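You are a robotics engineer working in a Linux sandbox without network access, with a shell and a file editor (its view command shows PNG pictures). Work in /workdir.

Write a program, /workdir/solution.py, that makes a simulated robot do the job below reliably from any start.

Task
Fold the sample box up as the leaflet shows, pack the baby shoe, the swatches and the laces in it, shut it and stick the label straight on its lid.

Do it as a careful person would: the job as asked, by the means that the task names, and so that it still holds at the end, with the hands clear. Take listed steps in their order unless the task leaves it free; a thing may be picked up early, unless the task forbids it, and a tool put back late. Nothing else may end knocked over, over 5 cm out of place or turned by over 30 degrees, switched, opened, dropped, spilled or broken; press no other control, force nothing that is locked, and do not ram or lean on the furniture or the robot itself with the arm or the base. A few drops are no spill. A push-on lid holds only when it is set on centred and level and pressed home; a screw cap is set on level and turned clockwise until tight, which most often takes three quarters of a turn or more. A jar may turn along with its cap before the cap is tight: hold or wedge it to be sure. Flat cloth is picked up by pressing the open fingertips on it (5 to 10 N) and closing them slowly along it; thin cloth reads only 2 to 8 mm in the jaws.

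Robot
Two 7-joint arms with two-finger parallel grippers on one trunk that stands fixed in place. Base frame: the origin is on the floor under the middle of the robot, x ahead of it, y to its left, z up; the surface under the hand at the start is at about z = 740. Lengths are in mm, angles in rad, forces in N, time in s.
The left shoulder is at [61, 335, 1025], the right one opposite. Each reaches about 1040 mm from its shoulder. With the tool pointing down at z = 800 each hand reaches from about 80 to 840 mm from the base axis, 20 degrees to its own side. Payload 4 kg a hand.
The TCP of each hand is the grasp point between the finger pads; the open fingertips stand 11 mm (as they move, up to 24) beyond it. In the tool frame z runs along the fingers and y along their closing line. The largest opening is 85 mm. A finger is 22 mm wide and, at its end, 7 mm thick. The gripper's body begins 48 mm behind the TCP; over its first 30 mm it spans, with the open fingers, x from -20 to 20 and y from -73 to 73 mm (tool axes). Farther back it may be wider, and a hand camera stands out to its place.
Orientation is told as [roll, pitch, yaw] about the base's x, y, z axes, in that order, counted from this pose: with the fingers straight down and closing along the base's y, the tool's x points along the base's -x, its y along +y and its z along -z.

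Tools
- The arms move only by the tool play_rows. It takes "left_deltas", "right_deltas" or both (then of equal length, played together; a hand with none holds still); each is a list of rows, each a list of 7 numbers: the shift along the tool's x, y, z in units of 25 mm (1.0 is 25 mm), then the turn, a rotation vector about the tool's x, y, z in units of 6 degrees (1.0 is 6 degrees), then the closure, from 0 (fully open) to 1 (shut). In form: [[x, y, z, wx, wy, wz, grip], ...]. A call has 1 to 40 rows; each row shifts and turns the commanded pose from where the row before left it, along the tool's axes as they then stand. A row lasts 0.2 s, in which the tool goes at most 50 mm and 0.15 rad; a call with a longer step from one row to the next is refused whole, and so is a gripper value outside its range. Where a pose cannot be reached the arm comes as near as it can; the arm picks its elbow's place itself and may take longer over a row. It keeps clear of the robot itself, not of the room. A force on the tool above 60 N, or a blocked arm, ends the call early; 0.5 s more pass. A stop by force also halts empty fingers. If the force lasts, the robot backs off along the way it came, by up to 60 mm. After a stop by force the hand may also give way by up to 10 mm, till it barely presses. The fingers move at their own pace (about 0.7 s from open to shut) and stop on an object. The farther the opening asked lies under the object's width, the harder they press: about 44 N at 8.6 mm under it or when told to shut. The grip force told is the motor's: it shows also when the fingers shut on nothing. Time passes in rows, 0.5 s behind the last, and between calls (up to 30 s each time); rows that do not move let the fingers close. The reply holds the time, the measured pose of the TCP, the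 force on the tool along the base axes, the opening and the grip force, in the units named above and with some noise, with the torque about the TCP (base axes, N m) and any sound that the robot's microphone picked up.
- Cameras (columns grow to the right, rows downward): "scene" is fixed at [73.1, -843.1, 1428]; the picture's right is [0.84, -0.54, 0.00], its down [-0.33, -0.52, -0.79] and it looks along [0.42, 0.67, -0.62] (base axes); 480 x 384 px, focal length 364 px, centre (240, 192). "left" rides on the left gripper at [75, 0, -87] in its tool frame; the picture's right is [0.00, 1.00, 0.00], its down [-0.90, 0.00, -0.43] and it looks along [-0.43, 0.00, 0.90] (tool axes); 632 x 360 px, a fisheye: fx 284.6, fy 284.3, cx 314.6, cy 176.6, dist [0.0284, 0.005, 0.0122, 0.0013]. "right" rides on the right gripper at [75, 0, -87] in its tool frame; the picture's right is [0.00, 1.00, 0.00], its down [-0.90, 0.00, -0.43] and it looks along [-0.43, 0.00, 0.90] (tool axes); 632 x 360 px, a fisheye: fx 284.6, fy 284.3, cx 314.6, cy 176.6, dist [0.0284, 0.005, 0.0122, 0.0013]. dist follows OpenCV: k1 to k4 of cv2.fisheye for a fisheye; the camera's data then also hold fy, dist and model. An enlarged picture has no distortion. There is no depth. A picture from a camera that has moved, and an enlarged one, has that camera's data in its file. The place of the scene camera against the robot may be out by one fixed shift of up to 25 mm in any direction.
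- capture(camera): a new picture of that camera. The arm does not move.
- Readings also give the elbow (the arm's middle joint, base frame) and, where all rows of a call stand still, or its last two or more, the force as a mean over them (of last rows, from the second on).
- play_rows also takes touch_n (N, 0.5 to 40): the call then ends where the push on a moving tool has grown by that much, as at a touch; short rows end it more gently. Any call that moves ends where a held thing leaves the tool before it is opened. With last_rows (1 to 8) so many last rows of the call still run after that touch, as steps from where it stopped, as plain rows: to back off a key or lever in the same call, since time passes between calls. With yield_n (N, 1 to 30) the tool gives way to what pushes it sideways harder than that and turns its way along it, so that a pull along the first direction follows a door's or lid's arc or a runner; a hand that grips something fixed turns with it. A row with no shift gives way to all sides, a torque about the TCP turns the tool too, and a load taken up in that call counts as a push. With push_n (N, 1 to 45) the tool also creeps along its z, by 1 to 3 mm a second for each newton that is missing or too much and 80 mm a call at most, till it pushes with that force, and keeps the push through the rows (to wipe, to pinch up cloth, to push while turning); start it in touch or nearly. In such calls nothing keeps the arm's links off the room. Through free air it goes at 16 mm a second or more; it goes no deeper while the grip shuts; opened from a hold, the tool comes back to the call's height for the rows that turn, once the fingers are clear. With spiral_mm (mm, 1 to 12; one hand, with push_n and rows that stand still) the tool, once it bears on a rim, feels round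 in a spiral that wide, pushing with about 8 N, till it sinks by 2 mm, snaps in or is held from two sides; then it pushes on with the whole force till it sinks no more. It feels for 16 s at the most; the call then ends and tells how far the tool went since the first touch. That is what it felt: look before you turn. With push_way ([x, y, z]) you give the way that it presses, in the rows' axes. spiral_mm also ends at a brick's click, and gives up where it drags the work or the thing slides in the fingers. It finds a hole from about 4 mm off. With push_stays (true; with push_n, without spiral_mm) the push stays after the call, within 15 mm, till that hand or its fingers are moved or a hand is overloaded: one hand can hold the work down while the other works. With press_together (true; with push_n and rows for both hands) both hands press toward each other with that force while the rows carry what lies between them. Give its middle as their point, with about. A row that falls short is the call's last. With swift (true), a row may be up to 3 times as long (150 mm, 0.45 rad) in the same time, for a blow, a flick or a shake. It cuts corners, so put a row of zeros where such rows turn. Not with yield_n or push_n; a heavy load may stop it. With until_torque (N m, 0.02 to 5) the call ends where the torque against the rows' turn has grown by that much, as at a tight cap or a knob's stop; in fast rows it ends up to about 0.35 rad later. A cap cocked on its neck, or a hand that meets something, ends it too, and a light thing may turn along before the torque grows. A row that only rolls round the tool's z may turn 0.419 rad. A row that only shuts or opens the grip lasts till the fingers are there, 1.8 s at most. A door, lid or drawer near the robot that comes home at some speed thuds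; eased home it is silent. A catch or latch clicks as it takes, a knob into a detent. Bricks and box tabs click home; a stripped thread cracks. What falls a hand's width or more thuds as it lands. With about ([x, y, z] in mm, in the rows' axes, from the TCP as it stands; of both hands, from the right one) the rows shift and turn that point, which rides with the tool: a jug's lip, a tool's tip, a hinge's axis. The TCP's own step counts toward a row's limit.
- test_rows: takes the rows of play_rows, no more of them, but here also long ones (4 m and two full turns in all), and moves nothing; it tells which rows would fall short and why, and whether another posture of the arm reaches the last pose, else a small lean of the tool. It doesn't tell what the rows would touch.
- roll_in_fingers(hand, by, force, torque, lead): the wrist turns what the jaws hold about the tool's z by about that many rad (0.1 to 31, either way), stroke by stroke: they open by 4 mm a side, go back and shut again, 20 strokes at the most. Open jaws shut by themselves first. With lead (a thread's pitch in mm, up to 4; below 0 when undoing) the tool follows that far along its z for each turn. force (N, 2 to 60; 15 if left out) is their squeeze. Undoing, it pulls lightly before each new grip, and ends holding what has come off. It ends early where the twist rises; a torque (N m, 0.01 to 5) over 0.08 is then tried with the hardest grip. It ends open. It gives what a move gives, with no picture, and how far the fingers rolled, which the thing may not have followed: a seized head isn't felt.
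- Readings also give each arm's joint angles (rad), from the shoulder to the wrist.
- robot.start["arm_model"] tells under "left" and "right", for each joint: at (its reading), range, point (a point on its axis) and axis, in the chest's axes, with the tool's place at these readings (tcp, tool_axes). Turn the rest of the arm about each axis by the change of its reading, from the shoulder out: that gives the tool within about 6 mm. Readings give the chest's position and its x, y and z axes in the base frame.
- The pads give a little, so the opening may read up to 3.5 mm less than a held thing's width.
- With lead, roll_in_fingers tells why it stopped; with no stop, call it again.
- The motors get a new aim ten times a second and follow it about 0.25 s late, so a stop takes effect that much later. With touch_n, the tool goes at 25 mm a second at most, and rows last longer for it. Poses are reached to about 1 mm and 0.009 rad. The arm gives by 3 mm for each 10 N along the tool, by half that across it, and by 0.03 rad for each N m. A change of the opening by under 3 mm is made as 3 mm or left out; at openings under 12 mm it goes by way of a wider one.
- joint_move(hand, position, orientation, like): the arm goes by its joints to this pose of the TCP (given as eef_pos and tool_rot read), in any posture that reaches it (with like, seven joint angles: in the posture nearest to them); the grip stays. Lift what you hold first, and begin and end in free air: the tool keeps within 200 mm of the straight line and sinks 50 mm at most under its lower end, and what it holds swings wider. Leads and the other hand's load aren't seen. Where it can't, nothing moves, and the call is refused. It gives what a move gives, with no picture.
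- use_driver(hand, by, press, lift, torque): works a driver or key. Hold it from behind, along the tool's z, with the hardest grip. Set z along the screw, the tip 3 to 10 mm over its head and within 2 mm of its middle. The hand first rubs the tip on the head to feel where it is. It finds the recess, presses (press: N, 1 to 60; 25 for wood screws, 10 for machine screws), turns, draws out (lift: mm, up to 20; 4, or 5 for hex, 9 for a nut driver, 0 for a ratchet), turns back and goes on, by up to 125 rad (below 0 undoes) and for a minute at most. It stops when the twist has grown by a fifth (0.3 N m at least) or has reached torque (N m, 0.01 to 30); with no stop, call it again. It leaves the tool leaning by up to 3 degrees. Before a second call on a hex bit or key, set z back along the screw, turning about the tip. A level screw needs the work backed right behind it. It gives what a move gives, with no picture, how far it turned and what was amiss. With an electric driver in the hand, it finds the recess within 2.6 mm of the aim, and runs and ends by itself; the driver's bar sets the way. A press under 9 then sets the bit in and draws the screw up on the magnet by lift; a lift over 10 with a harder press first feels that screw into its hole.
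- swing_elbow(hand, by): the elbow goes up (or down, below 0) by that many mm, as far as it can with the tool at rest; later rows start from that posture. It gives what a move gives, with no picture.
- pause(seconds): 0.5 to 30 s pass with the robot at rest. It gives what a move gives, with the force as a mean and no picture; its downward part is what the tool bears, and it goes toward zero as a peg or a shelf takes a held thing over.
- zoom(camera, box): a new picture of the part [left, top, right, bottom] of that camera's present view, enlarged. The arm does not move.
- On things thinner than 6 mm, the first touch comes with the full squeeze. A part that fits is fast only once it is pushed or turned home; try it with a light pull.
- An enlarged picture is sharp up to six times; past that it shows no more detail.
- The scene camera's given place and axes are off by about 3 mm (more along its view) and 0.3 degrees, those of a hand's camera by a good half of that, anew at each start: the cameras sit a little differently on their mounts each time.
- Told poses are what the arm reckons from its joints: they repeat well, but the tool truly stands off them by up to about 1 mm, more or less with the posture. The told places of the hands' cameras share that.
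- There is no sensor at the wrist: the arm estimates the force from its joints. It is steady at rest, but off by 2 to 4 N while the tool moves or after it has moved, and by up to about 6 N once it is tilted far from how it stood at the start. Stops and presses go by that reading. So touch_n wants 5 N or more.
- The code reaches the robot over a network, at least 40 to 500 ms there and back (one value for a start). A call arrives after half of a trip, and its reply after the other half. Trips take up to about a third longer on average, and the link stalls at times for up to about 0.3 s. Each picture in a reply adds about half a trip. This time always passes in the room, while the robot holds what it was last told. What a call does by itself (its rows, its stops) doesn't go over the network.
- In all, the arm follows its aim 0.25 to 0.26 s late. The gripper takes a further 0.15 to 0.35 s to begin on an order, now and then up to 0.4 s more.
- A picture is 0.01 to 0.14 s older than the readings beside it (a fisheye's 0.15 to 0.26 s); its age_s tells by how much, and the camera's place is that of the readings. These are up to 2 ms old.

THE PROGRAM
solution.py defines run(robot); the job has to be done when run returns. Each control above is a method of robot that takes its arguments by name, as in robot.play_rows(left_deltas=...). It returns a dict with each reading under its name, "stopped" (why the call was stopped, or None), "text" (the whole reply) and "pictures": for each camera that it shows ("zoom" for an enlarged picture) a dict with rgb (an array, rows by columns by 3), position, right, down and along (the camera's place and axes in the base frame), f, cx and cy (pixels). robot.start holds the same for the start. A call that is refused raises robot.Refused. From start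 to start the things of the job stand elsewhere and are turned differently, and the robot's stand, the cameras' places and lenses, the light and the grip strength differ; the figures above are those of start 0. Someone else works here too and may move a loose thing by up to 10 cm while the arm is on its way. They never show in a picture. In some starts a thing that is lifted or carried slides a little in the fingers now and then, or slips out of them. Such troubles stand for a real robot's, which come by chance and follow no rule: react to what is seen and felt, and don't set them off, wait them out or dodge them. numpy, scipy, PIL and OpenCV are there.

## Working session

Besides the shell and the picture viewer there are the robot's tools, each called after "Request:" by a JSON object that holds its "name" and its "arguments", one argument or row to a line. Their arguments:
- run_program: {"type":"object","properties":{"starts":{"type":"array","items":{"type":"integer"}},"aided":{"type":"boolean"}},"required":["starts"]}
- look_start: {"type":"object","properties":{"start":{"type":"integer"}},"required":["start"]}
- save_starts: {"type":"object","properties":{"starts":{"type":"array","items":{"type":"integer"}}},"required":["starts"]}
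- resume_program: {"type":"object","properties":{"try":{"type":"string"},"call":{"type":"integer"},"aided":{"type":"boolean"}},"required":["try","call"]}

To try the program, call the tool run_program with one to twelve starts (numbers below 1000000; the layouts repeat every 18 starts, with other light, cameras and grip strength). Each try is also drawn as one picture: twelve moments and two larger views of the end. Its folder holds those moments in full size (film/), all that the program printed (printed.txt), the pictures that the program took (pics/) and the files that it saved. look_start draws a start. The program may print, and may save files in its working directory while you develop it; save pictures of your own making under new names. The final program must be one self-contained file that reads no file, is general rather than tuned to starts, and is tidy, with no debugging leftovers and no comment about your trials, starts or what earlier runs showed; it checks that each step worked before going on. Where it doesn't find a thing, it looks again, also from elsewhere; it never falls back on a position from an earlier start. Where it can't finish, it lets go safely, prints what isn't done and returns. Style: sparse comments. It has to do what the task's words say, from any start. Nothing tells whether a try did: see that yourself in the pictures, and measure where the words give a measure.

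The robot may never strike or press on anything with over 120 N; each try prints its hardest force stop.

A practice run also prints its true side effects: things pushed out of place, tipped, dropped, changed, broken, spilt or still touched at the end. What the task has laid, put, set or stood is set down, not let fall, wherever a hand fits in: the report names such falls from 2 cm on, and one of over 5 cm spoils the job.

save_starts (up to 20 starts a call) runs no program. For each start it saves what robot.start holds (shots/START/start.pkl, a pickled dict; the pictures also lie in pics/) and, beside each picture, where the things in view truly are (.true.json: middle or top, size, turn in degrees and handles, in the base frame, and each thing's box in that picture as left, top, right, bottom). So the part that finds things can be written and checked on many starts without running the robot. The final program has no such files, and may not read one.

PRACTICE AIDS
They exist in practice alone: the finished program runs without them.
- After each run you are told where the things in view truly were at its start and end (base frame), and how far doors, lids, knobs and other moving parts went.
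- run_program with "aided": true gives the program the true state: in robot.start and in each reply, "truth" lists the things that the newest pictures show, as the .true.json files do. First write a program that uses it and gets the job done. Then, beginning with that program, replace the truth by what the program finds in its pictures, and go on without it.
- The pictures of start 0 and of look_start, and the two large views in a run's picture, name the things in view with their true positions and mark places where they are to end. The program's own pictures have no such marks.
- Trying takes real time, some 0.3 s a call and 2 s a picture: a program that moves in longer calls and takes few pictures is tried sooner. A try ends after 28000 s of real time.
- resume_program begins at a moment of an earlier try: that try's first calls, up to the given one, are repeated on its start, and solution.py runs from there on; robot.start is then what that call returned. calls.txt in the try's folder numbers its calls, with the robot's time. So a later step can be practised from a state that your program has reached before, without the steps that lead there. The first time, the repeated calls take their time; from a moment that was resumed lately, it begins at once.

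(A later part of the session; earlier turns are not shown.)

```bash
cd /workdir; cat src/e_pack.py src/f_label.py src/z_dbg.py; cat dev/build.sh dev/mk.sh dev/t_tab.py dev/sum.sh
```

```text
# ---------------------------------------------------------------- packing
# For each thing: the hand, the grip's place along the thing and its height, the opening, and the widths of a good grip.
PICKS = {'baby shoe': (R, -18, 18, 70, (22, 54)), 'swatches': (R, 0, 3, 85, (60, 72)), 'laces': (L, 0, 3, 85, (68, 81))}
# Where each thing goes in the tray: u, the level that it rests on, the hand's yaw and its lean along u.
BERTHS = {'baby shoe': (25, CARD, 90, -14), 'swatches': (-30, CARD, 0, 0), 'laces': (-27, CARD + HEIGHT['swatches'], 0, 0)}
BOX = [(rect(-66, 66, -95, 95), 72), (rect(60, 160, -145, 145), 230)]
WALLS = [(rect(-200, -63, -200, 200), 70), (rect(63, 200, -200, 200), 70), (rect(90, 200, -200, 200), 230),
         (rect(-200, 200, 85, 200), 71), (rect(-200, 200, -200, -85), 71)]


def lane(B, h, yaw, gap):
    return B.pose(h, -20, 250, 140, yaw, gap=gap)


def beside(B, h, q):
    """The pose q, moved out to the lane where the way to it leads past the open lid."""
    u, v, _ = B.local(q[:3])
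    return shifted(q, h * B.M[:, 1] * max(0, 250 - h * v) * (u > 40))


def clearance(q, solids):
    """The least room between a hand, on its way in to q, and solids (frame, outline, height)."""
    half = q[6] / 2
    body = [(a * x, b * y, -s) for a in (-1, 1) for b in (-1, 0, 1)
            for s, x, y in ((0, 11, half + 7), (20, 11, half + 15), (51, 15, half + 32), (90, 20, 75), (140, 32, 32), (220, 32, 32))]
    body += [(x, y, -s) for x in (-58, 58, 92) for y in (-20, 20) for s in (96, 139)]
    points = q[:3] + np.concatenate([V(*body) - (0, 0, d) for d in (0, 25, 50, 75)]) @ tool_axes(q).T
    room = []
    for F, outline, height in solids:
        p = F.local(points)
        room.append(np.maximum(np.maximum(outline.min(0) - p[:, :2], p[:, :2] - outline.max(0)).max(1), p[:, 2] - height).min())
    return min(room)


def pick_pose(F, name, gap, solids, usual):
    """The grip on a thing that best keeps the hand off the solids, how far it leans toward its camera, and its room."""
    h, along, w, _, _ = PICKS[name]
    shoe, options = name == 'baby shoe', []
    for flip in (0, 180):
        yaw = h * 140 + wrap(F.yaw + flip + (0 if shoe else 90) - h * 140)
        for a in (0, -12, 12, -24, 24, -36):
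            for b in (0, -10, 10, -20, 20) if shoe else (0,):
                q = V(*F.at(along, 0, w + 11 * abs(cs(a)[1])), yaw, *(rz(yaw) @ V(-a, b, 0))[:2], gap)
                room, arm = clearance(q, solids), min(reach(h, backed(q, d)) for d in (0, 75))
                cost = (np.interp(room, (-40, 5, 15), (300, 12, 0)) + np.interp(arm, (150, 255, 280, 680, 800), (300, 10, 0, 0, 300))
                        + 0.3 * abs(a) + 0.7 * abs(b) + 0.04 * abs(yaw - usual) + 3 * max(0, abs(h * yaw - 145) - 155))
                options.append((cost, q, a, room))
    note('grip', *min(options, key=lambda o: o[0])[1:])
    return min(options, key=lambda o: o[0])[1:]


def crowded(B, F, name):
    return pick_pose(F, name, PICKS[name][3], [(B, *part) for part in BOX], 0)[2] < 2


def pick(A, table, B, name, inside):
    """Grips a thing on the table or in the tray; gives which way it points, the grip's lean and its height, or None."""
    (h, _, _, gap, (narrowest, widest)), (u, level, yaw, _) = PICKS[name], BERTHS[name]
    if inside:
        F, solids, gap = B.moved(u, 0, 90, level), [(B, *wall) for wall in WALLS], gap - 20 * (name == 'baby shoe')
    else:
        F, solids = table.things[name], [(B, *part) for part in BOX]
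        solids += [(G, OUTLINE[k], HEIGHT[k]) for k, G in table.things.items() if k != name]
    q, lean, room = pick_pose(F, name, gap, solids, h * (yaw + 60))
    if not inside:
        A.move(h, lane(B, h, 60, 60), beside(B, h, at_least(backed(q, 85), 140)))
    for _ in range(5):
        A.travel({h: backed(q, 85)}, 140)
        G = spot(A.look(h), name, F, table.within)
        if G is None and inside:
            return None
        G = G or table.seek(A, name)
        same, F = F.near(G, 12, 12, 180), G
        q, lean, room = pick_pose(F, name, gap, solids, A.aim[h][3])
        if not inside:
            table.things[name] = F
        if room < -5 if inside else not same and crowded(B, F, name):
            return None
        if same:
            break
    A.move(h, backed(q, 75), backed(q, 45), speed=20)
    A.move(h, q, speed=12, touch_n=14)
    if A.pose(h)[2] < q[2] + 5:
        A.move(h, shifted(q, gap=narrowest - 2), wait=4)
        if narrowest < A.width(h) < widest:
            A.jaws(h, 0)
            log(A, 'gripped', [h])
            return np.sign(cs(q[3]) @ cs(F.yaw)), lean, A.aim[h][2] - F.o[2]
    log(A, 'missed', [h])
    A.jaws(h, gap)
    A.move(h, backed(A.aim[h], 85), speed=25)
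    return None


def level_way(a, b):
    """Poses from a to b along which the lean turns with the hand, so that what it holds stays level."""
    spin = b[3] - a[3]
    return [turned(a, spin * t) * (1 - t) + turned(b, spin * (t - 1)) * t for t in np.linspace(0, 1, 2 + int(abs(spin) / 45))[1:]]


def stow(A, B, name, toe, lean, w, inside):
    """Carries the held thing low over the wall and sets it down in the tray; False where it was lost or met the rim."""
    (h, along, *_), (u, level, yaw, lu) = PICKS[name], BERTHS[name]
    shoe, grip = name == 'baby shoe', A.aim[h]
    w += 3 if shoe else 12 * abs(cs(lean)[1])
    P = lambda d, gap=0.0, v=0: B.pose(h, u + d * cs(lu)[1], v + along * toe, level + w + d, yaw, lu, -lean * shoe, gap)
    over = 92 - level
    if inside:
        way = [raised(grip, 12), P(16)]
    else:
        up = at_least(backed(grip, 60), 92 + w)
        out = beside(B, h, up)
        way = [backed(grip, 60), up, out, *level_way(out, P(over, 0, 250)), P(over)]
    if not A.move(h, *way, speed=32):
        return False
    A.move(h, *map(P, (14, 11, 8, 5, 2, -1)), speed=15, touch_n=10)
    log(A, 'set', [h], B)
    if not A.holds(h):
        A.move(h, P(120), speed=20)
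        return False
    if A.pose(h)[2] > P(24)[2]:
        A.move(h, P(over + 15), speed=20)
        A.move(h, *way[-2::-1], speed=32)
        A.let_go(h)
        return False
    A.jaws(h, min(85, A.width(h) + 9))
    A.move(h, P(120, A.aim[h][6]), speed=20)
    return True


def pack(A, table, B, name):
    """Packs a thing till a look into the tray shows it there; one that fell in is taken up and set down properly."""
    h, areas, fell = PICKS[name][0], [], False
    colour, w, least = {'baby shoe': ('red', 25, 1000), 'swatches': ('pale', 20, 300), 'laces': ('blue', 30, 250)}[name]
    for _ in range(12):
        A.travel({-h: lane(B, -h, 0, 60)}, 140)
        up = at_least(A.aim[h], 140)
        if np.linalg.norm((up[:3] - B.o)[:2]) > 90:
            A.move(h, up, beside(B, h, up), lane(B, h, 0, 60))
        B, view = find_box(A, h, B, TRAY)
        areas.append(9 * 38 * 53 * share(view, colour, B, [(u, v, w) for u in range(-51, 61, 3) for v in range(-78, 79, 3)]))
        log(A, 'in tray %s %d' % (name, areas[-1]), [], B)
        inside = areas[-1] > areas[0] + least
        if inside and not fell:
            table.things.pop(name)
            return B
        W = table.packing_place(B) if not inside and crowded(B, table.things[name], name) else B
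        if not B.near(W, 12, 5):
            A.move(h, lane(B, h, 0, 60))
            hold_wall(A, B, -h)
            B = slide_box(A, B, W, -h)
            continue
        try:
            grip = pick(A, table, B, name, inside)
            fell = grip is not None and not stow(A, B, name, *grip, inside)
        except Bump:
            fell = A.holds(h)
            A.let_go(h)
    raise Trouble('the %s cannot be got into the box' % name)


# ---------------------------------------------------------------- shutting
HINGE = V(64, 0, 69.7)


def lid_axes(bend):
    """Along the lid from its hinge, and out of its inner face; the lid stands upright at 0."""
    c, s = cs(bend)
    return V(-s, 0, c), V(-c, 0, -s)


def top_grip(B, h, bend, gap, v=-40.0):
    """Jaws across the tuck flap, on the other hand's half."""
    u, _, w = HINGE + 140 * lid_axes(bend)[0]
    return B.pose(h, u, v, w, 270, 0, 24, gap)


def wing_grip(B, s, bend, out, ahead, gap):
    """Jaws across the lid from its side; `out` and `ahead` place the front fingertip from the wing's crease."""
    (e, n), v = lid_axes(bend), V(0, 1, 0)
    c, sn = cs(68)
    return B.grip(s, HINGE + (82 + out) * v + 92 * e + (ahead - gap / 2) * n, c * e + sn * v, c * v - sn * e, gap, 270)


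def fold_wing(A, B, s, rest):
    """One hand holds the lid upright while the hand s folds its wing flat on it and keeps hold of both."""
    ahead = B.M @ V(12, 0, 0)
    A.go({-s: [B.pose(-s, -20, 150, 300, 200, 0, 24, 75), shifted(top_grip(B, -s, rest, 75, 115), ahead)],
          s: [B.pose(s, -20, 220, 200, 200, 0, 40, 44), wing_grip(B, s, 0, 100, 0, 44)]})
    for lean in (rest, rest + 22, rest - 22):
        A.move(-s, shifted(top_grip(B, -s, lean, 75), ahead), speed=25)
        if A.shut(-s, top_grip(B, -s, lean, 0)):
            break
        A.jaws(-s, 75)
        A.move(-s, shifted(top_grip(B, -s, lean, 75, 115), ahead))
    else:
        raise Trouble('the lid cannot be got hold of')
    A.move(-s, *(raised(top_grip(B, -s, a, 0), -3) for a in span(lean, 0, 10)), speed=15)
    A.bear(-s, 12)
    log(A, 'upright', [-s], B)
    for _ in range(3):
        A.move(s, wing_grip(B, s, 0, 85, -26, 44), wing_grip(B, s, 0, 36, -24, 44), speed=25)
        A.move(s, *(wing_grip(B, s, 0, *p, 44) for p in ((36, 0), (28, 18), (14, 29), (0, 33), (-13, 30), (-23, 23))), speed=12)
        A.move(s, wing_grip(B, s, 0, -22, 12, 22), wing_grip(B, s, 0, -20, 1, 0), speed=6, wait=6)
        log(A, 'wing flat', [s, -s], B)
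        if 4.3 < A.width(s) < 12:
            A.jaws(-s, 30)
            A.move(-s, raised(top_grip(B, -s, 0, 30, -10), 65), speed=25)
            return
        A.move(s, wing_grip(B, s, 0, -20, 22, 44), wait=2)
        A.move(s, wing_grip(B, s, 0, 85, 22, 44), speed=15)
    raise Trouble('the %s wing does not fold' % NAME[s])


def tuck_pose(B, bend, fold, deeper):
    """The right fingertip on the outside of the tuck flap."""
    e, (d, inward) = lid_axes(bend)[0], lid_axes(bend + fold)
    lean = -np.interp(bend + fold, (100, 170, 200), (0, 14, 30))
    off = 1.4 + 10 * abs(inward @ lid_axes(90 - lean)[0]) - deeper
    return B.pose(R, *(HINGE + (0, -35, 0) + 123.7 * e + 34 * d - off * inward), 180, lean, 8)


def on_lid(B, bend, above=0.0):
    return B.pose(R, *(HINGE + 100 * lid_axes(bend)[0] + (0, 0, 1.6 + 10 * abs(cs(bend)[0]) + above)), 180, 0, 8)


def tuck_in(A, B):
    """The left hand lowers the lid while the right steers the tuck flap inside the front wall and then takes over."""
    hold = lambda a, gap=0: raised(wing_grip(B, L, a, -20, 1 + gap / 2, gap), -3)
    F, bends = B.moved(5, 0), np.linspace(28, 66, 8)
    A.go({L: [hold(a) for a in (0, 14, 28)], R: [raised(tuck_pose(B, 28, 0, -15), 70)]}, 30)
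    A.move(R, tuck_pose(B, 28, 0, -12))
    for folded, fold in ((0, 106), (106, 118), (118, 130)):
        A.move(R, *(tuck_pose(F, 28, f, f / 25) for f in span(folded, fold, 14)), speed=12)
        log(A, 'tuck', [L, R], B)
        ways = {L: [hold(a) for a in bends], R: [tuck_pose(F, a, fold, 5) for a in bends]}
        A.go(ways, 8, abreast=True)
        log(A, 'lid 66', [L, R], B)
        if A.pose(L)[2] < A.aim[L][2] + 4:
            break
        A.go({h: way[::-1] for h, way in ways.items()}, 12, abreast=True)
    else:
        raise Trouble('the tuck flap does not go in')
    off = tuck_pose(F, 66, 105, -18)
    A.move(R, off, raised(off, 55), on_lid(B, 66, 25), on_lid(B, 66, -3), speed=20)
    A.move(L, hold(66, 12), wait=2)
    A.move(L, *(wing_grip(B, L, 66, *p) for p in ((-14, 12, 30), (-4, 16, 36), (16, 16, 36))),
           raised(wing_grip(B, L, 66, 40, 16, 36), 30), raised(wing_grip(B, L, 66, 75, 16, 36), 50), speed=8)
    log(A, 'left away', [L, R], B)


def side_view(B):
    return B.pose(R, -20, 170, 110, 270, 15, 45, 85)


def shut_box(A, B):
    fold_wing(A, B, R, -24)
    A.move(L, B.pose(L, 64, 220, 250, 270, 0, 40, 44))
    A.move(R, wing_grip(B, R, 0, -20, 22, 44), wait=2)
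    A.move(R, wing_grip(B, R, 0, 70, 22, 44), speed=15)
    A.move(R, B.pose(R, -20, 200, 200, 120, 0, 30, 60))
    B, _ = find_box(A, R, B, TRAY)
    fold_wing(A, B, L, -12)
    tuck_in(A, B)
    A.move(R, on_lid(B, 75), on_lid(B, 83), speed=6)
    for deep in (4, 8, 11):
        A.move(R, on_lid(B, 90, -deep), speed=6, wait=4)
        log(A, 'shut', [R], B)
        A.move(R, on_lid(B, 90, 25), speed=5)
        A.go({R: [on_lid(B, 90, 100)], L: [aside(L, 240, 18)]})
        B, _ = find_box(A, R, B, SHUT)
        A.travel({R: side_view(B)}, 160)
        ajar = share(A.look(R)[0], 'card', B, [(u, 82, w) for u in range(-55, -19, 5) for w in (78, 81, 84)])
        log(A, 'ajar %.2f' % ajar, [], B)
        if ajar < 0.3:
            return B
        A.travel({R: on_lid(B, 90, 60)}, 200)
    raise Trouble('the lid does not stay shut')


# ---------------------------------------------------------------- the label
# How far past its place the hand holds the label, how high over the lid, and how steeply.
LAYING = [(12, 110, 0), (12, 72, 21), (9, 50, 21), (6, 36, 21), (3.5, 26, 21)]


def label_place(B):
    return B.moved(2, -20)


def label_grip(G, psi, du, dv, w, slope=0.0, roll=0.0, gap=0.0):
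    """Jaws across the label's near left corner, coming in from `psi` degrees left of straight ahead."""
    M = turn((roll, slope, 0), 1)
    c, s = cs(psi)
    return G.grip(L, V(du - 31 - 11 * s, 38 + dv, w), M @ V(-c, s, 0), M @ V(s, c, 0), gap, 220)


def laying(S, psi, past, w, slope):
    return label_grip(S, psi, past, -past, LID + w, slope, slope)


def label_angle(G):
    return next((psi for psi in range(80, 25, -5) if reach(L, label_grip(G, psi, 0, 0, 75)) < 660), 25)


def fetch_label(A, table, B):
    """Peels the label off its feeder by the corner that overhangs; gives the angle of the grip."""
    G = table.things['label']
    for _ in range(4):
        A.travel({L: G.pose(L, -40, 0, 150, 180, gap=60)}, 170)
        views = A.look(L)
        F = spot(views, 'label', G, table.within) or table.seek(A, 'label')
        same, G = G.near(F, 25, 10), F
        if same:
            break
    table.things['label'] = G = fit_edges(views, G, ON_FEEDER, 5)[0]
    psi = label_angle(G)
    P = lambda d=0.0, gap=0.0: label_grip(G, psi, 0, 0, 75.2 + d, gap=gap)
    peeled = lambda d: label_grip(G, psi, 0, -d * d / 100, 75.2 + d, 0, math.degrees(math.asin(d / 45)))
    A.move(L, backed(P(90, 18), 50), backed(P(0, 18), 50))
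    A.settle(L)
    A.move(L, P(0, 18), speed=15)
    A.shut(L, P())
    log(A, 'pinch %d' % psi, [L], G)
    slack = A.force(L)[2]
    A.move(L, *map(peeled, (4, 8, 12, 16)), speed=1.5, wait=2)
    log(A, 'peeled', [L], G)
    if slack - A.force(L)[2] > 4:
        A.move(L, *map(peeled, (20, 25, 30)), speed=1.5, wait=2)
    A.move(L, P(40), P(110), speed=10)
    log(A, 'up', [L], G)
    return psi


def watch_pose(B):
    return B.pose(R, 0, 110, 160, 90, 10, 25, 60)


def lay_label(A, B, psi):
    """Lays the label's far part on the lid and steers it to its place; False where the hand holds none."""
    # While its corner is held up, the label shows a little beyond the place where it will lie.
    S, T = label_place(B).moved(3.6, 0), label_place(B).moved(1.5, 0, 3.1)
    for p, speed in zip(LAYING, (30, 20, 6, 6, 6)):
        A.move(L, laying(T, psi, *p), speed=speed)
    for _ in range(4):
        view, = A.look(R)
        F = spot_shape(view, S, LAID, 45, 0.25)
        log(A, 'laid', [L], S)
        if F is None or S.near(F, 4, 1.4):
            break
        T = Frame(*(S.o + rz(S.yaw - F.yaw) @ (T.o - F.o))[:2], T.yaw + S.yaw - F.yaw)
        A.move(L, *(laying(T, psi, *p) for p in LAYING[1:]), speed=8)
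    return share(view, 'card', S, [(u, v, LID) for u in range(-30, 31, 5) for v in range(-35, 21, 5)]) < 0.7


def stick_label(A, table, B):
    for _ in range(3):
        A.travel({R: watch_pose(B)}, 160)
        psi = fetch_label(A, table, B)
        if lay_label(A, B, psi):
            break
        A.move(L, at_least(A.aim[L], 180))
        A.let_go(L)
    else:
        raise Trouble('the label does not come off its feeder')
    S = label_place(B)
    q = S.pose(R, 22, 22, LID + 2.5, 90, 0, 15)
    A.move(R, raised(q, 30), raised(q, 10))
    A.press(R, q, 15)
    A.move(L, raised(A.aim[L], 3, 10), wait=2)
    A.move(L, backed(A.aim[L], 20), speed=3)
    A.move(L, backed(A.aim[L], 60), at_least(backed(A.aim[L], 80), 190), aside(L, 240, 18))
    A.move(R, raised(q, 30))
    B, view = find_box(A, R, B, SHUT)
    S = spot_shape(view, S, ON_LID, 30) or S
    dabs = [S.pose(R, u, -v, LID, 90, gap=40) for v in (-38, -13, 13, 38) for u in (14, 0, -14)]
    A.move(R, raised(dabs[0], 30))
    A.move(R, *(p for q in dabs for p in (raised(q, 5), *[pushing(R, q, (0, 0, -12))] * 2, raised(q, 5))), speed=10)
    B, view = find_box(A, R, B, SHUT)
    F = spot_shape(view, label_place(B), ON_LID, 30)
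    note('label', F, B)
    if F is None or not label_place(B).near(F, 15, 5):
        raise Trouble('the label is not straight in its place')


# ---------------------------------------------------------------- the job
def run(robot):
    A, table = Arms(robot), Table()
    left = ['folding the box', *('packing the ' + name for name in PICKS), 'shutting the box', 'labelling it']
    try:
        B = fold_box(A, table)
        left.pop(0)
        for name in PICKS:
            B = pack(A, table, B, name)
            left.pop(0)
        B = shut_box(A, B)
        left.pop(0)
        stick_label(A, table, B)
        left.pop(0)
        A.move(R, aside(R, 90, 60))
    except (Trouble, robot.Refused) as why:
        print('Stopped: %s. Not done: %s.' % (why, ', '.join(left) or 'nothing'))
        try:
            A.let_go(L, R)
        except (Trouble, robot.Refused) as why:
            print('The hands could not be drawn back: %s.' % why)


SHORT = {'front wall': 'F', 'back wall': 'B', 'lid': 'Lid', 'tuck flap': 'T', 'left front ear': 'LFe', 'left back ear': 'LBe',
         'right front ear': 'RFe', 'right back ear': 'RBe', 'left outer wall': 'LO', 'left wall top': 'LT', 'left inner wall': 'LI',
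         'right outer wall': 'RO', 'right wall top': 'RT', 'right inner wall': 'RI', 'left lid wing': 'LW', 'right lid wing': 'RW'}
SEEN, TRUE, PEND, CALLS = {}, {}, [], [0]


def out(s):
    with open('log.txt', 'a') as f:
        f.write(s + '\n')


def seen(r):
    TRUE.update({t['name']: t for t in r.get('truth', [])})
    return r


def fmt(x):
    if isinstance(x, Frame):
        return '(%.1f,%.1f,%.1f)' % (*x.o[:2], x.yaw)
    if isinstance(x, np.ndarray):
        return str(np.round(x, 1).tolist())
    return '%.2f' % x if isinstance(x, float) else str(x)


def true_of(name):
    t = TRUE.get({'blank': 'sample box', 'boot': 'football boot'}.get(name, name))
    return t and 'T(%d,%d,%d)' % (*t['centre'][:2], wrap(t['yaw'] + (0 if name == 'laces' else 90)))


def note(*a):
    name = a[1] if a[0] == 'spot' else a[0]
    name = 'blank' if name.startswith('shape') else name
    out('   ' + ' '.join(map(fmt, a)) + ' ' + (true_of(name) or ''))


def trace(A):
    seen(A.last)
    for ln in A.last['text'].split('\n'):
        if ln and not ln.startswith(('t:', 'left_', 'right_', 'chest', 'left joints', 'right joints', 'stops so', 'hardest')):
            out(' !! t%.0f %s' % (A.last['t'], ln[:200]))


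def log(A, tag='', hands=(), B=None):
    T = {t['name']: t for t in A.last.get('truth', [])}
    s = '%s t%.0f' % (tag, A.last['t'])
    for h in hands:
        p, f = A.pose(h)[:3], A.force(h)
        d = A.aim[h][:3] - p
        if B is not None:
            p, f, d = B.local(p), f @ B.M, d @ B.M
        s += ' %s[%.1f %.1f %.1f] d[%.0f %.0f %.0f] f[%.0f %.0f %.0f]' % (NAME[h][0], *p, *d, *f)
        s += ' e%d j%d,%d,%d|%d,%d,%d' % (A.slant(h), *np.degrees(A.read(h, 'joint angles'))[[0, 1, 2, 4, 5, 6]])
        if A.width(h) > 1:
            s += ' w%.1f' % A.width(h)
    if 'sample box' in T and B is not None:
        b = T['sample box']
        s += ' box%.0f,%.0f,%.0f/%d' % (*B.local(b['centre'])[:2], wrap(b['yaw'] + 90 - B.yaw), b['tilt'])
    for k, v in SHORT.items():
        if 'sample box ' + k in T:
            a = T['sample box ' + k]['now']
            if abs(a - SEEN.get(k, 0)) > 1.9:
                s += ' %s%.0f' % (v, a)
                SEEN[k] = a
    out(s)


def resumed(robot, yl, yr):
    """Arms for a resumed try, with the hands' yaws near yl and yr."""
    pics = robot.start.setdefault('pictures', {})
    for h in NAME:
        if NAME[h] not in pics:
            pics[NAME[h]] = robot.capture(camera=NAME[h])['pictures'][NAME[h]]
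    A = Arms(robot)
    A.cast = dict.fromkeys(NAME, np.ones(3))
    for h, yaw in ((L, yl), (R, yr)):
        A.aim[h][3] = yaw
        A.settle(h)
    return A
#!/bin/bash
cd /workdir; cat src/[a-f]_*.py src/z_dbg.py "$@" > solution.py; python3 -m py_compile solution.py
#!/bin/bash
# mk.sh file 'A=..' : build with substitutions
cd /workdir; f=$1; shift; cp $f tmp/t.py; for s in "$@"; do sed -i "s/\b${s%%=*}\b/${s#*=}/g" tmp/t.py; done; dev/build.sh tmp/t.py


def run(robot):
    A = resumed(robot, YL, YR)
    s = SIDE
    B = Frame(BX)
    A.aim[s][6] = 15
    A.settle(s)
    def lg(t):
        A.pause(0.5)
        T = {t['name']: t.get('now') for t in A.last.get('truth', [])}
        o, w, i = (T.get('sample box %s %s' % (NAME[s], k), 0) for k in ('outer wall', 'wall top', 'inner wall'))
        p, f = B.local(A.pose(s)[:3]), A.force(s) @ B.M
        lat = 68 * cs(o)[0] + 6.8 * cs(o + w)[0] + 66 * cs(o + w + i)[0]
        out('%-9s p%s f%s gap %.1f grip %.0f  outer %.1f top %.1f tab %.2f  clicks %d' % (t, p.round(1), f.round(), A.width(s), A.read(s, 'finger_force'), o, w, lat, A.clicks))
    A.move(s, astride(B, s, 87.5, 15, 0, 15), speed=5)
    for g, v in GAPS:
        A.move(s, astride(B, s, 89.5, 9, 0, 15), speed=3)
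        A.move(s, astride(B, s, 91, 9, 0, g), wait=2)
        lg('gap %.1f' % g)
        for x in v:
            A.move(s, astride(B, s, x, 9, 0, g), speed=2)
            lg('v %.1f' % x)
        for n in (25, 42):
            A.bear(s, n)
            lg('bear %d' % n)
            if A.clicks:
                return
        A.move(s, raised(A.aim[s], 15), speed=5)
        A.jaws(s, 15)
        lg('loose')
        A.move(s, astride(B, s, 88, 14, 0, 15), speed=5)
#!/bin/bash
# usage: sum.sh NNN  -> compact summary of a batch
python3 - "$1" <<'PY'
import sys,glob,re
for d in sorted(glob.glob('/workdir/runs/%s_start*'%sys.argv[1]),key=lambda d:int(d.split('start')[1])):
    n=int(d.split('start')[1]); P=open(d+'/printed.txt').read().strip()
    try: L=open(d+'/log.txt').read().split('\n')
    except OSError: print(n,P); continue
    g=lambda p:[l for l in L if l.strip().startswith(p)]
    f=lambda l:[list(map(float,x.split(','))) for x in re.findall(r'\(([-\d.,]+)\)',l)]
    s='%d(%d)'%(n,n%18)
    for k,want in (('survey',1),('push',3),('pinched',1),('lid t',1),('hem',2),('pressed',2),('outside',2),('gripped',3),('missed',0),('wing flat',2),('tuck',1),('shut',1),('pinch ',1),('laid',1),('elbow',None)):
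        if want is not None and len(g(k))!=want: s+=' %s*%d'%(k,len(g(k)))
    s+=' set'+str([float(re.search(r'\[\S+ \S+ (\S+)\]',l).group(1)) for l in g('set')])
    s+=' clk'+''.join(l.split()[3] for l in g('outside'))+' out'+str([float(l.split()[1]) for l in g('outside')]).replace('0.0','0')
    s+=' ajar'+','.join(l.split()[1] for l in g('ajar'))
    if g('label') and len(f(g('label')[0]))>1:
        F,B=f(g('label')[0])[:2]; i=max(k for k,l in enumerate(L) if l.startswith('laid')); la=f(L[i-1])[0]
        import math; c,sn=math.cos(math.radians(B[2])),math.sin(math.radians(B[2])); dx,dy=F[0]-B[0],F[1]-B[1]
        s+=' label(%.0f,%.0f,%.1f) laid%.1f'%(c*dx+sn*dy,-sn*dx+c*dy,F[2]-B[2],la[2]-B[2])
    ev=[l for l in L if l.startswith(' !!') and 'click' not in l and 'as was asked' not in l]
    k=[i for i,l in enumerate(L) if l.startswith('in tray')]; k=k[0] if k else len(L)
    ev=[l for i,l in enumerate(L) if l in ev and not('left the tool' in l and i<k and any(x.startswith(('down','pressed','loose')) for x in L[max(0,i-3):i]))]
    print(s,P[:200]); 
    for l in ev[:5]: print('     ',re.sub('; the commanded.*|approached as far as the arm can|\(1 is at the shoulder\)','',l)[:150])
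PY
```

```bash
cd /workdir; cat runs/077_start433/log.txt; echo; cat runs/076_start433/log.txt; echo; grep -n -A14 '^down' runs/072_start427/log.txt | head -60; cat src/b_see.py
```

```text
 !! t151 stopped in row 6 (right hand): the held thing left the tool; the commanded pose is now the measured one
gap 12.0  p[ 28.3 -90.5  11.9] f[ 0.  3. -1.] gap 11.7 grip 2  outer 90.4 top 55.5 tab -8.87  clicks 0
v 93.0    p[ 28.3 -92.1  12.4] f[ 1.  4. -1.] gap 11.2 grip 1  outer 90.4 top 57.0 tab -7.82  clicks 0
 !! t158 stopped in row 1 (right hand): the held thing left the tool; the commanded pose is now the measured one
v 95.0    p[ 28.3 -93.6  12.5] f[-1.  4. -1.] gap 11.2 grip 2  outer 90.4 top 58.9 tab -6.55  clicks 0
v 97.0    p[ 28.1 -94.6  12.6] f[ 0.  6. -0.] gap 11.2 grip 2  outer 90.4 top 59.5 tab -6.36  clicks 0
bear 25   p[ 29.7 -93.7   8.8] f[-5.  3. 24.] gap 11.2 grip 2  outer 90.0 top 69.5 tab -6.37  clicks 0
 !! t166 heard: click, click
bear 42   p[ 30.  -93.    6.9] f[-10.   2.  39.] gap 10.9 grip 0  outer 90.0 top 89.3 tab -6.34  clicks 2

 !! t151 stopped in row 6 (right hand): the held thing left the tool; the commanded pose is now the measured one
gap 10.0  p[ 28.2 -90.   11.1] f[ 0.  1. -1.] gap 9.1 grip 16  top 58.5 tab -6.41  clicks 0
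bear 25   p[ 30.3 -89.2  10.4] f[-7. -2. 25.] gap 9.1 grip 15  top 60.9 tab -6.44  clicks 0
bear 40   p[ 30.8 -89.4   9.2] f[-12.  -3.  38.] gap 9.1 grip 16  top 68.2 tab -6.32  clicks 0
bear 48   p[ 31.1 -89.3   8.9] f[-12.  -3.  46.] gap 9.1 grip 16  top 70.0 tab -6.39  clicks 0
loose     p[ 30.4 -89.7  10.3] f[1. 1. 2.] gap 14.8 grip 0  top 66.4 tab -9.69  clicks 0
gap 9.5   p[ 28.1 -89.5  12.1] f[-1. -0. -1.] gap 9.9 grip 2  top 59.6 tab -7.29  clicks 0
bear 25   p[ 29.3 -89.4   8.8] f[-7. -3. 25.] gap 10.4 grip 2  top 70.0 tab -7.30  clicks 0
 !! t180 heard: click, click
bear 40   p[ 29.4 -88.9   7.1] f[-11.  -4.  38.] gap 10.4 grip 3  top 88.3 tab -6.33  clicks 2

37:down t155 r[27.5 -85.7 43.5] d[1 -2 -5] f[-2 8 10] e30 j13,30,-9|85,10,77 w17.7 box-2,-1,0/0 RBe90 RO90 RT29 RI133
38- !! t157 stopped in row 4 (right hand): the held thing left the tool; the commanded pose is now the measured one
39- !! t160 stopped in row 4 (right hand): the held thing left the tool; the commanded pose is now the measured one
40-pressed t165 r[30.8 -90.3 9.7] d[-3 0 -18] f[-6 -1 40] e51 j9,36,-14|111,15,52 w9.6 box-2,-2,0/0 RT61 RI119
41-loose t167 r[30.2 -90.1 10.9] d[-2 0 -19] f[-0 4 4] e52 j9,36,-14|110,15,53 w14.1 box-2,-2,0/0 RT58
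42-pressed t174 r[30.0 -90.0 8.3] d[-2 0 -18] f[-10 -5 41] e51 j9,36,-13|110,14,54 w9.6 box-2,-2,0/0 RT70 RI110
43-loose t176 r[29.3 -90.2 9.4] d[-1 0 -19] f[0 2 2] e50 j9,36,-12|109,13,55 w14.1 box-2,-1,0/0 RT68
44-pressed t182 r[29.9 -89.7 8.4] d[-2 -0 -18] f[-2 -3 41] e55 j8,37,-14|111,15,53 w9.3 box-2,-1,0/0 RT70
45-loose t184 r[29.4 -90.2 9.4] d[-1 0 -19] f[2 4 4] e53 j8,36,-13|110,14,54 w14.1 box-2,-1,0/0
46- !! t186 heard: click, click
47-pressed t192 r[30.1 -89.8 7.0] d[-2 -0 -20] f[-7 0 41] e60 j7,37,-16|112,16,51 w9.3 box-2,-1,0/0 RT88 RI92
48-loose t195 r[29.3 -90.0 7.7] d[-1 0 -20] f[1 4 2] e58 j7,37,-15|111,16,52 w14.1 box-3,-1,0/0
49-outside 0.00 clicks 2 t203 box-3,-1,0/0 RT84 RI95
50-wall held t209 r[-9.6 -89.9 47.4] d[-0 -0 -7] f[-1 -0 18] e138 j-13,40,-43|41,42,125 w9.6 l[73.6 65.1 175.8] d[-0 2 -11] f[3 2 17] e76 j-3,57,-17|-88,65,-26 w3.3 box-3,-1,0/0 F88
51-   spot shape 0.6 0.79 (441.9,-128.8,2.3) T(441,-130,2)
--
64:down t274 l[27.1 83.9 46.1] d[1 4 -7] f[1 -4 9] e-20 j57,41,7|22,28,107 w18.9 box-1,-1,-0/0 LFe90 LBe90 LO90 LT19 LI137
65- !! t277 stopped in row 5 (left hand): the held thing left the tool; the commanded pose is now the measured one
66-pressed t284 l[29.9 88.6 8.2] d[-2 1 -24] f[-4 9 40] e-17 j56,45,7|24,24,105 w9.3 box-1,-1,-0/0 LT69 LI111
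67-loose t286 l[30.3 87.9 9.7] d[-2 2 -26] f[1 1 3] e-17 j56,45,7|24,24,105 w14.1 box-2,-1,-1/0 LT65
68-pressed t293 l[30.1 87.9 7.7] d[-2 2 -23] f[-2 9 40] e-14 j55,45,6|25,24,104 w9.6 box-2,-2,-0/0 LT72 LI108
69-loose t296 l[29.7 87.5 9.3] d[-2 2 -25] f[2 2 3] e-10 j54,45,6|25,25,105 w14.1 box-2,-2,-1/0 LT66 LI111
70-pressed t304 l[29.8 87.5 8.0] d[-2 2 -24] f[-3 9 44] e-13 j55,45,6|26,24,103 w9.6 box-3,-2,-0/0 LT72 LI108
71-loose t306 l[29.8 87.9 9.3] d[-2 2 -25] f[3 -0 3] e-9 j54,45,5|26,25,103 w14.1 box-3,-2,-0/0 LT67 LI111
72-pressed t315 l[30.1 87.7 7.7] d[-2 2 -22] f[-2 9 42] e-13 j55,45,6|28,24,101 w9.6 box-3,-2,-0/0 LT74 LI106
73-loose t317 l[30.5 87.7 9.0] d[-3 2 -23] f[0 2 2] e-10 j54,45,5|28,25,102 w14.1 box-3,-2,-1/0 LT72
74- !! t319 heard: click, click
75-outside 0.00 clicks 2 t325 box-4,-1,-0/0 LT80
76-   place -5.55 460.00 -90.00 -3 30.00 290.30 659.05 
77-   elbow right 130.13 48.86 [16.0, 25.0, -21.0, 99.0, 10.0, 58.0, 137.0] t: 340.3 
78-   spot shape 0.5 0.85 (459.7,-90.2,-3.2) T(456,-92,-3)


# ---------------------------------------------------------------- seeing
def ramp(x, a, b):
    return np.clip((x - a) / (b - a), 0, 1).astype(np.float32)


def smooth(pic):
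    return cv2.GaussianBlur(np.asarray(pic['rgb'], np.float32), (0, 0), 0.6) + 4


def colour_cast(pic):
    """How a camera shows grey: the coolest of the colours that are common in the bright parts of a picture."""
    rgb = smooth(pic)
    rgb = rgb[rgb.min(2) > 0.6 * np.percentile(rgb.min(2), 90)]
    warm, steps = np.log(rgb[:, 0] / rgb[:, 2]), np.arange(-0.45, 0.7, 0.01)
    count = V(*[(abs(warm - x) < 0.03).sum() for x in steps])
    grey = np.median(rgb[abs(warm - steps[np.argmax(count > 0.3 * count.max())] - 0.03) < 0.06], 0)
    return grey / grey[1]


class View:
    """A hand camera's picture, balanced against the grey of the room, with a soft mask for each colour."""

    def __init__(self, pic, hand, cast, mount=np.zeros(6)):
        self.hand = hand
        self.told = {k: np.array(v) if isinstance(v, (list, tuple)) else v for k, v in pic.items() if k != 'rgb'}
        self.remount(mount)
        rgb = smooth(pic) / cast
        hi, lo = rgb.max(2), rgb.min(2)
        grey = (hi - lo < 0.15 * hi) & (hi > np.percentile(hi, 45))
        r, g, b = (rgb / (np.median(rgb[grey], 0) if grey.sum() > 500 else hi.mean())).transpose(2, 0, 1)
        warm, rosy = np.log(r / b), np.log(r / g)
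        self.warm, self.light = warm.astype(np.float32), g.astype(np.float32)
        lit = ramp(g, 0.08, 0.14)
        self.mask = {
            'card': ramp(warm, 0.08, 0.32) * ramp(rosy - 0.55 * warm, 0.04, 0) * ramp(g, 0.15, 0.25),
            'pale': ramp(abs(warm), 0.32, 0.08) * ramp(g, 0.42, 0.58),
            'gold': ramp(warm, 0.05, 0.3),
            'red': ramp(rosy, 0.2, 0.4) * ramp(rosy - 0.76 * warm, -0.02, 0.04) * lit,
            'blue': ramp(-warm, 0.35, 0.6) * lit,
            'brown': ramp(warm, 0.12, 0.28) * ramp(rosy - 0.44 * warm, -0.02, 0.03) * ramp(rosy - 0.85 * warm, 0.03, -0.03) * ramp(g, 0.85, 0.7) * lit,
            'slate': ramp(-warm, 0.02, 0.1) * ramp(-warm, 0.6, 0.45) * ramp(g, 0.75, 0.6) * lit,
        }

    def remount(self, mount):
        """Corrects the camera's place by a shift (mm) and a turn (degrees) in its own axes."""
        axes = np.column_stack([self.told[k] for k in ('right', 'down', 'along')])
        self.at, self.axes = self.told['position'] + axes @ mount[:3], axes @ turn(mount[3:], 1)

    def pixel(self, P):
        c, (x, y, z) = self.told, np.moveaxis((np.asarray(P, float) - self.at) @ self.axes, -1, 0)
        r = np.maximum(np.hypot(x, y), 1e-9)
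        t = np.minimum(np.arctan2(r, z), 1.5)
        s = t * np.polyval([*c['dist'][::-1], 1], t * t) / r
        return np.stack([c['cx'] + c['f'] * x * s, c['cy'] + c['fy'] * y * s], -1)

    @staticmethod
    def sample(image, uv):
        uv = (uv - 0.5).astype(np.float32)
        return cv2.remap(image, uv[..., 0], uv[..., 1], cv2.INTER_LINEAR)

    def plan(self, image, F, w, cells, cell):
        """The image as it lies on the level w above the table, in a square round the frame F."""
        g = np.arange(-cells, cells + 1) * cell
        return self.sample(image, self.pixel(F.o + np.dstack(np.broadcast_arrays(g[:, None], g, w)) @ F.M.T))


def stencil(polygon, rim, yaw, cell, n):
    """Weights that average over a polygon, or over a rim that wide round it."""
    fine = np.zeros((4 * n, 4 * n), np.uint8)
    points = (polygon @ rz(yaw)[:2, :2].T)[:, ::-1] * 4 / cell + 2 * n - 0.5
    cv2.fillPoly(fine, [np.round(points * 16).astype(np.int32)], 255, shift=4)
    if rim:
        fine = 255 * ((cv2.distanceTransform(255 - fine, cv2.DIST_L2, 3) < 1 + 4 * rim / cell) & (fine == 0)).astype(np.uint8)
    k = cv2.resize(fine, (n, n), interpolation=cv2.INTER_AREA).astype(np.float32)
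    return k / k.sum()


def search(views, look, F, reach, yaws, cell, allowed=None):
    """Score and frame of the best fit within `reach` of F; a look lists patches (colour, level, polygon, rim, weight)."""
    half = math.ceil(max(np.linalg.norm(p[2], axis=1).max() + p[3] for p in look) / cell)
    m = round(reach / cell)
    plans = {key: np.max([v.plan(v.mask[key[0]], F, key[1], m + half, cell) for v in views], 0) for key in {p[:2] for p in look}}
    g = np.arange(-m, m + 1) * cell
    places = F.o[:2] + np.dstack(np.broadcast_arrays(g[:, None], g)) @ F.M[:2, :2].T
    barred = 0 if allowed is None else 9.0 * ~allowed(places)
    best = (-9, F)
    for yaw in yaws:
        score = -barred
        for key, plan in plans.items():
            k = sum(p[4] * stencil(p[2], p[3], yaw, cell, 2 * half + 1) for p in look if p[:2] == key)
            score = score + cv2.matchTemplate(plan, k.astype(np.float32), cv2.TM_CCORR)
        i = np.unravel_index(score.argmax(), score.shape)
        if score[i] > best[0]:
            best = (float(score[i]), Frame(*places[i], wrap(F.yaw + yaw), F.o[2]))
    return best


def edge_marks(view, F, shape, reach):
    """Where the edges of a shape show: points of the model, and their normals and places in the picture."""
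    edges, inner, outer = shape
    P, T = [], []
    eye = F.local(view.at)[:2]
    for a, b, low, high in edges:
        t = unit(b - a)
        for d in np.arange(3, np.linalg.norm(b - a) - 2.9, 4.0):
            P.append(V(*(a + t * d), low if (eye - a) @ V(t[1], -t[0]) > 0 else high))
            T.append(V(*t, 0))
    P, T = np.array(P), np.array(T)
    world = F.o + P @ F.M.T
    uv = view.pixel(world)
    along = view.pixel(world + T @ F.M.T) - uv
    out = view.pixel(world + np.cross(T, (0, 0, 1)) @ F.M.T) - uv
    normal = along[:, ::-1] * (1, -1) / np.maximum(np.linalg.norm(along, axis=1), 1e-9)[:, None]
    scale = (normal * out).sum(1)
    normal *= np.sign(scale)[:, None]
    steps = np.arange(-30, 30.1, 0.5)
    line = uv[:, None] + normal[:, None] * steps[:, None]
    inside, outside = (view.sample(view.mask[name], line) for name in (inner, outer))
    k = np.r_[np.ones(6), np.zeros(9)][None].astype(np.float32) / 6
    fit = np.minimum(cv2.filter2D(inside, -1, k), cv2.filter2D(outside, -1, k[:, ::-1]))
    drop = cv2.filter2D(inside - outside, -1, V([1, 1, 1, 0, -1, -1, -1]) / 6)
    worth = (fit > 0.6) * drop * (abs(steps) < np.clip(reach * abs(scale), 2, 24)[:, None])
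    i = np.clip(worth.argmax(1), 6, len(steps) - 7)
    good = (worth.max(1) > 0.2) & (abs(scale) > 0.25)
    rows, near = np.arange(len(i))[:, None], i[:, None] + np.arange(-5, 6)
    signal = view.sample(view.warm if 'card' in (inner, outer) else view.light, line)[rows, near]
    slope = np.maximum(np.gradient(signal, axis=1) * np.sign(signal[:, -1:] - signal[:, :1]), 0) ** 2 + 1e-9
    shift = (slope * steps[near]).sum(1) / slope.sum(1) - 0.3 * (inner == 'card')
    return P[good], normal[good], (uv + normal * shift[:, None])[good]


def misfit(view, F, marks):
    P, normal, uv = marks
    return ((view.pixel(F.o + P @ F.M.T) - uv) * normal).sum(1)


def fit_edges(views, F, shape, reach=10.0):
    """The frame near F whose edges lie on those seen, and how unsure it is at the worst (mm or degrees)."""
    for r in (reach, max(reach / 3, 3), 2):
        marks = [edge_marks(v, F, shape, r) for v in views]
        errors = lambda d: np.concatenate([misfit(v, F.moved(*d), m) for v, m in zip(views, marks)] + [d * (0.02, 0.02, 0.04)])
        fit = least_squares(errors, np.zeros(3), loss='cauchy', f_scale=max(0.6, r / 5))
        F = F.moved(*fit.x)
    return F, 2 * np.sqrt(np.diag(np.linalg.inv(fit.jac.T @ fit.jac + 1e-6 * np.eye(3))).max())


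def fit_mounts(views, F):
    """How each camera sits on its hand, from views of the flat blank at F."""
    spread = np.r_[([1.7] * 3 + [0.17] * 3 + [1.0] * 3) * 2, 50, 50, 20, [0.3] * 3 * len(views)]
    x = np.zeros(len(spread))

    def place(x):
        for i, v in enumerate(views):
            own = x[:9] if v.hand == L else x[9:18]
            v.remount(own[:6])
            v.at = v.at + own[6:] + x[21 + 3 * i:24 + 3 * i]
        return F.moved(*x[18:21])

    def errors(x):
        G = place(x)
        return np.concatenate([0.6 * soft * np.arctan(misfit(v, G, m) / soft) for v, m in zip(views, marks)] + [x / spread])

    for reach, soft in ((10, 3), (4, 1.3), (2, 1)):
        G = place(x)
        marks = [edge_marks(v, G, FLAT, reach) for v in views]
        x = least_squares(errors, x, max_nfev=12).x
    return {L: x[:6], R: x[9:15]}


def table_edge(views, limit):
    """The x of the table's near edge: the last step from dark to light short of `limit`."""
    rise = []
    for v in views:
        light, card = (v.plan(image, Frame(300, 0, 0), 0, 100, 4)[50:150] for image in (v.light, v.mask['card']))
        step = np.log(np.maximum(light[2:], 0.05) / np.maximum(light[:-2], 0.05))
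        rise.append(np.clip(step, 0, 0.3) * (light[2:] > 0.6) * (card[2:] + card[:-2] < 0.5))
    x = 104 + 4 * np.arange(98)
    strength = np.sort(rise, 0)[-2:].min(0).mean(1) * (x < limit)
    return float(x[strength > 0.6 * strength.max()].max() if strength.max() > 0.08 else limit)


def sides(polygon, low, high, keep=lambda u, v: True):
    """Those edges of an upright prism whose middles `keep` lets through."""
    return [(a, b, low, high) for a, b in zip(polygon, np.roll(polygon, -1, 0)) if keep(*(a + b) / 2)]


def blob(colour, w, polygon, rim, weight=1.0):
    return [(colour, w, polygon, 0, weight), (colour, w, polygon, rim, -weight)]


BLANK = mirrored([(-131.5, 12), (-131, 86), (-127.5, 97), (-126.5, 124), (-113, 148.5), (-72, 148.5), (-65, 147), (-64, 160),
                  (-60, 164), (-57.5, 232), (-48, 235), (-26, 235), (-20, 232.8), (20, 232.8), (26, 235), (48, 235), (57.5, 232),
                  (60, 164), (64, 160), (65, 147), (72, 148.5), (113, 148.5), (126.5, 124), (128, 94), (134, 86), (142, 103),
                  (162, 124), (186, 140), (228, 140), (247, 85), (258, 76), (298, 76), (311, 69), (316.5, 56)])
SHOE = mirrored([(-62, 6), (-55, 15), (-42, 19), (-15, 18), (10, 21), (30, 25), (46, 20), (57, 10), (61, 3)])
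OUTLINE = {'baby shoe': SHOE, 'swatches': rect(-33, 33, -21, 21), 'laces': rect(-38, 38, -12, 12), 'boot': 2.04 * SHOE,
           'label': rect(-46, 96, -60, 60), 'leaflet': rect(-64, 270, -230, 230)}
HEIGHT = {'baby shoe': 44, 'swatches': 17, 'laces': 18, 'boot': 70, 'label': 75, 'leaflet': 0}

# A shape is its edges, the colour inside and the colour outside.
FRONT = sides(rect(-65.4, 0, -88, 88), 0, 69, lambda u, v: u < -60)
FLAT = (sides(BLANK, 0, CARD), 'card', 'pale')
FLAP = {s: (sides(BLANK, 0, CARD, lambda u, v: s * v > 161) + FRONT, 'card', 'pale') for s in NAME}
TRAY = (sides(rect(-62, 30, -94.7, 94.7), 0, 70, lambda u, v: abs(v) > 90) + FRONT, 'card', 'pale')
SHUT = (sides(rect(-65.4, 65.4, -94.7, 94.7), 0, 70), 'card', 'pale')
ON_FEEDER = (sides(rect(-12, 46, -50, 50), 75, 75, lambda u, v: u > 0), 'pale', 'slate')
ON_LID = (sides(rect(-46, 46, -50, 50), LID, LID), 'pale', 'card')
LAID = (sides(rect(-46, 46, -50, 50), LID + 1, LID + 1, lambda u, v: u > v), 'pale', 'card')

# For each thing: its look, the turns that it may have, the grid of the search and the least score.
LOOKS = {
    'baby shoe': (blob('red', 20, SHOE, 10, 1.5) + [('red', 30, rect(-50, -25, -7, 7), 0, -0.2)], range(0, 360, 10), 4, 0.42),
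    'swatches': (blob('brown', 17, rect(-33, 2.5, -21, 21), 7, 0.8) + blob('gold', 17, rect(6.5, 11.5, -2.5, 2.5), 3, 0.3)
                 + [('pale', 17, rect(4, 33, -21, 21), 0, 0.2), ('red', 17, OUTLINE['swatches'], 0, -1),
                    ('card', 17, rect(-33, 2.5, -21, 21), 0, -0.5)], range(0, 360, 10), 3, 0.55),
    'laces': ([('blue', 12, rect(16, 37, -10, 10), 0, 0.5), ('blue', 12, rect(-37, -16, -10, 10), 0, 0.5),
               ('blue', 12, rect(-13, 13, -9, 9), 0, -0.6), ('blue', 12, rect(-37, 37, -11, 11), 7, -1.2)], range(0, 180, 10), 3, 0.5),
    'boot': (blob('blue', 25, OUTLINE['boot'], 15, 1.3), range(0, 360, 15), 8, 0.5),
    'label': ([('slate', 75, rect(46, 94, -58, 58), 0, 0.5), ('slate', 75, rect(-14, 46, 50, 58), 0, 0.15),
               ('slate', 75, rect(-14, 46, -58, -50), 0, 0.15), ('slate', 75, rect(-46, 46, -50, 50), 0, -0.6),
               ('pale', 75, rect(-46, 46, -50, 50), 0, 0.25), ('slate', 75, OUTLINE['label'], 20, -0.3)], range(-66, 67, 6), 4, 0.55),
}


def spot(views, name, near=None, allowed=None):
    """The frame of a thing, near a place or anywhere on the table; None where no view shows it."""
    look, yaws, cell, least = LOOKS[name]
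    F, radius = (Frame(520, 0, 0), 600) if near is None else (near.moved(0, 0, -near.yaw), 130)
    (score, F), view = max(((search([v], look, F, radius, yaws, cell, allowed), v) for v in views), key=lambda r: r[0][0])
    score, F = search([view], look, F, 8, [a + b for a in range(-10, 11, 2) for b in (0, 180)[:1 + (max(yaws) > 180)]], 1)
    note('spot', name, score, F)
    return F if score > least else None


def spot_blank(views):
    score, F = search(views, blob('card', 2, BLANK, 25), Frame(450, 0, 0), 280, range(-60, 61, 3), 5)
    note('spot', 'blank', score, F)
    return fit_edges(views, F, FLAT, 14)[0] if score > 0.45 else None


def spot_shape(view, F, shape, radius=110, least=0.4):
    """The frame near F at which a view shows the edges of a shape, or None."""
    eye, look = F.local(view.at)[:2], []
    edges = [e for e in shape[0] if np.linalg.norm(e[1] - e[0]) > 15]
    whole = sum(np.linalg.norm(b - a) for a, b, _, _ in edges)
    for a, b, low, high in edges:
        out = unit(b - a)[::-1] * (1, -1)
        w, share = low if (eye - a) @ out > 0 else high, np.linalg.norm(b - a) / whole
        look += [(shape[1], w, V(a, b, b + k * 9 * out, a + k * 9 * out), 0, -k * share) for k in (-1, 1)]
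    turns = max(6, radius // 18)
    score, F = search([view], look, F, radius, range(-3 * turns, 3 * turns + 1, 3), 3)
    F, unsure = fit_edges([view], F, shape, 7)
    note('spot', 'shape %.1f' % unsure, score, F)
    return F if score > least and unsure < 4 else None


def share(view, colour, F, points):
    """How much of a colour a view shows at these points of a frame."""
    return float(view.sample(view.mask[colour], view.pixel(F.o + np.array(points, float) @ F.M.T)[None]).mean())
```

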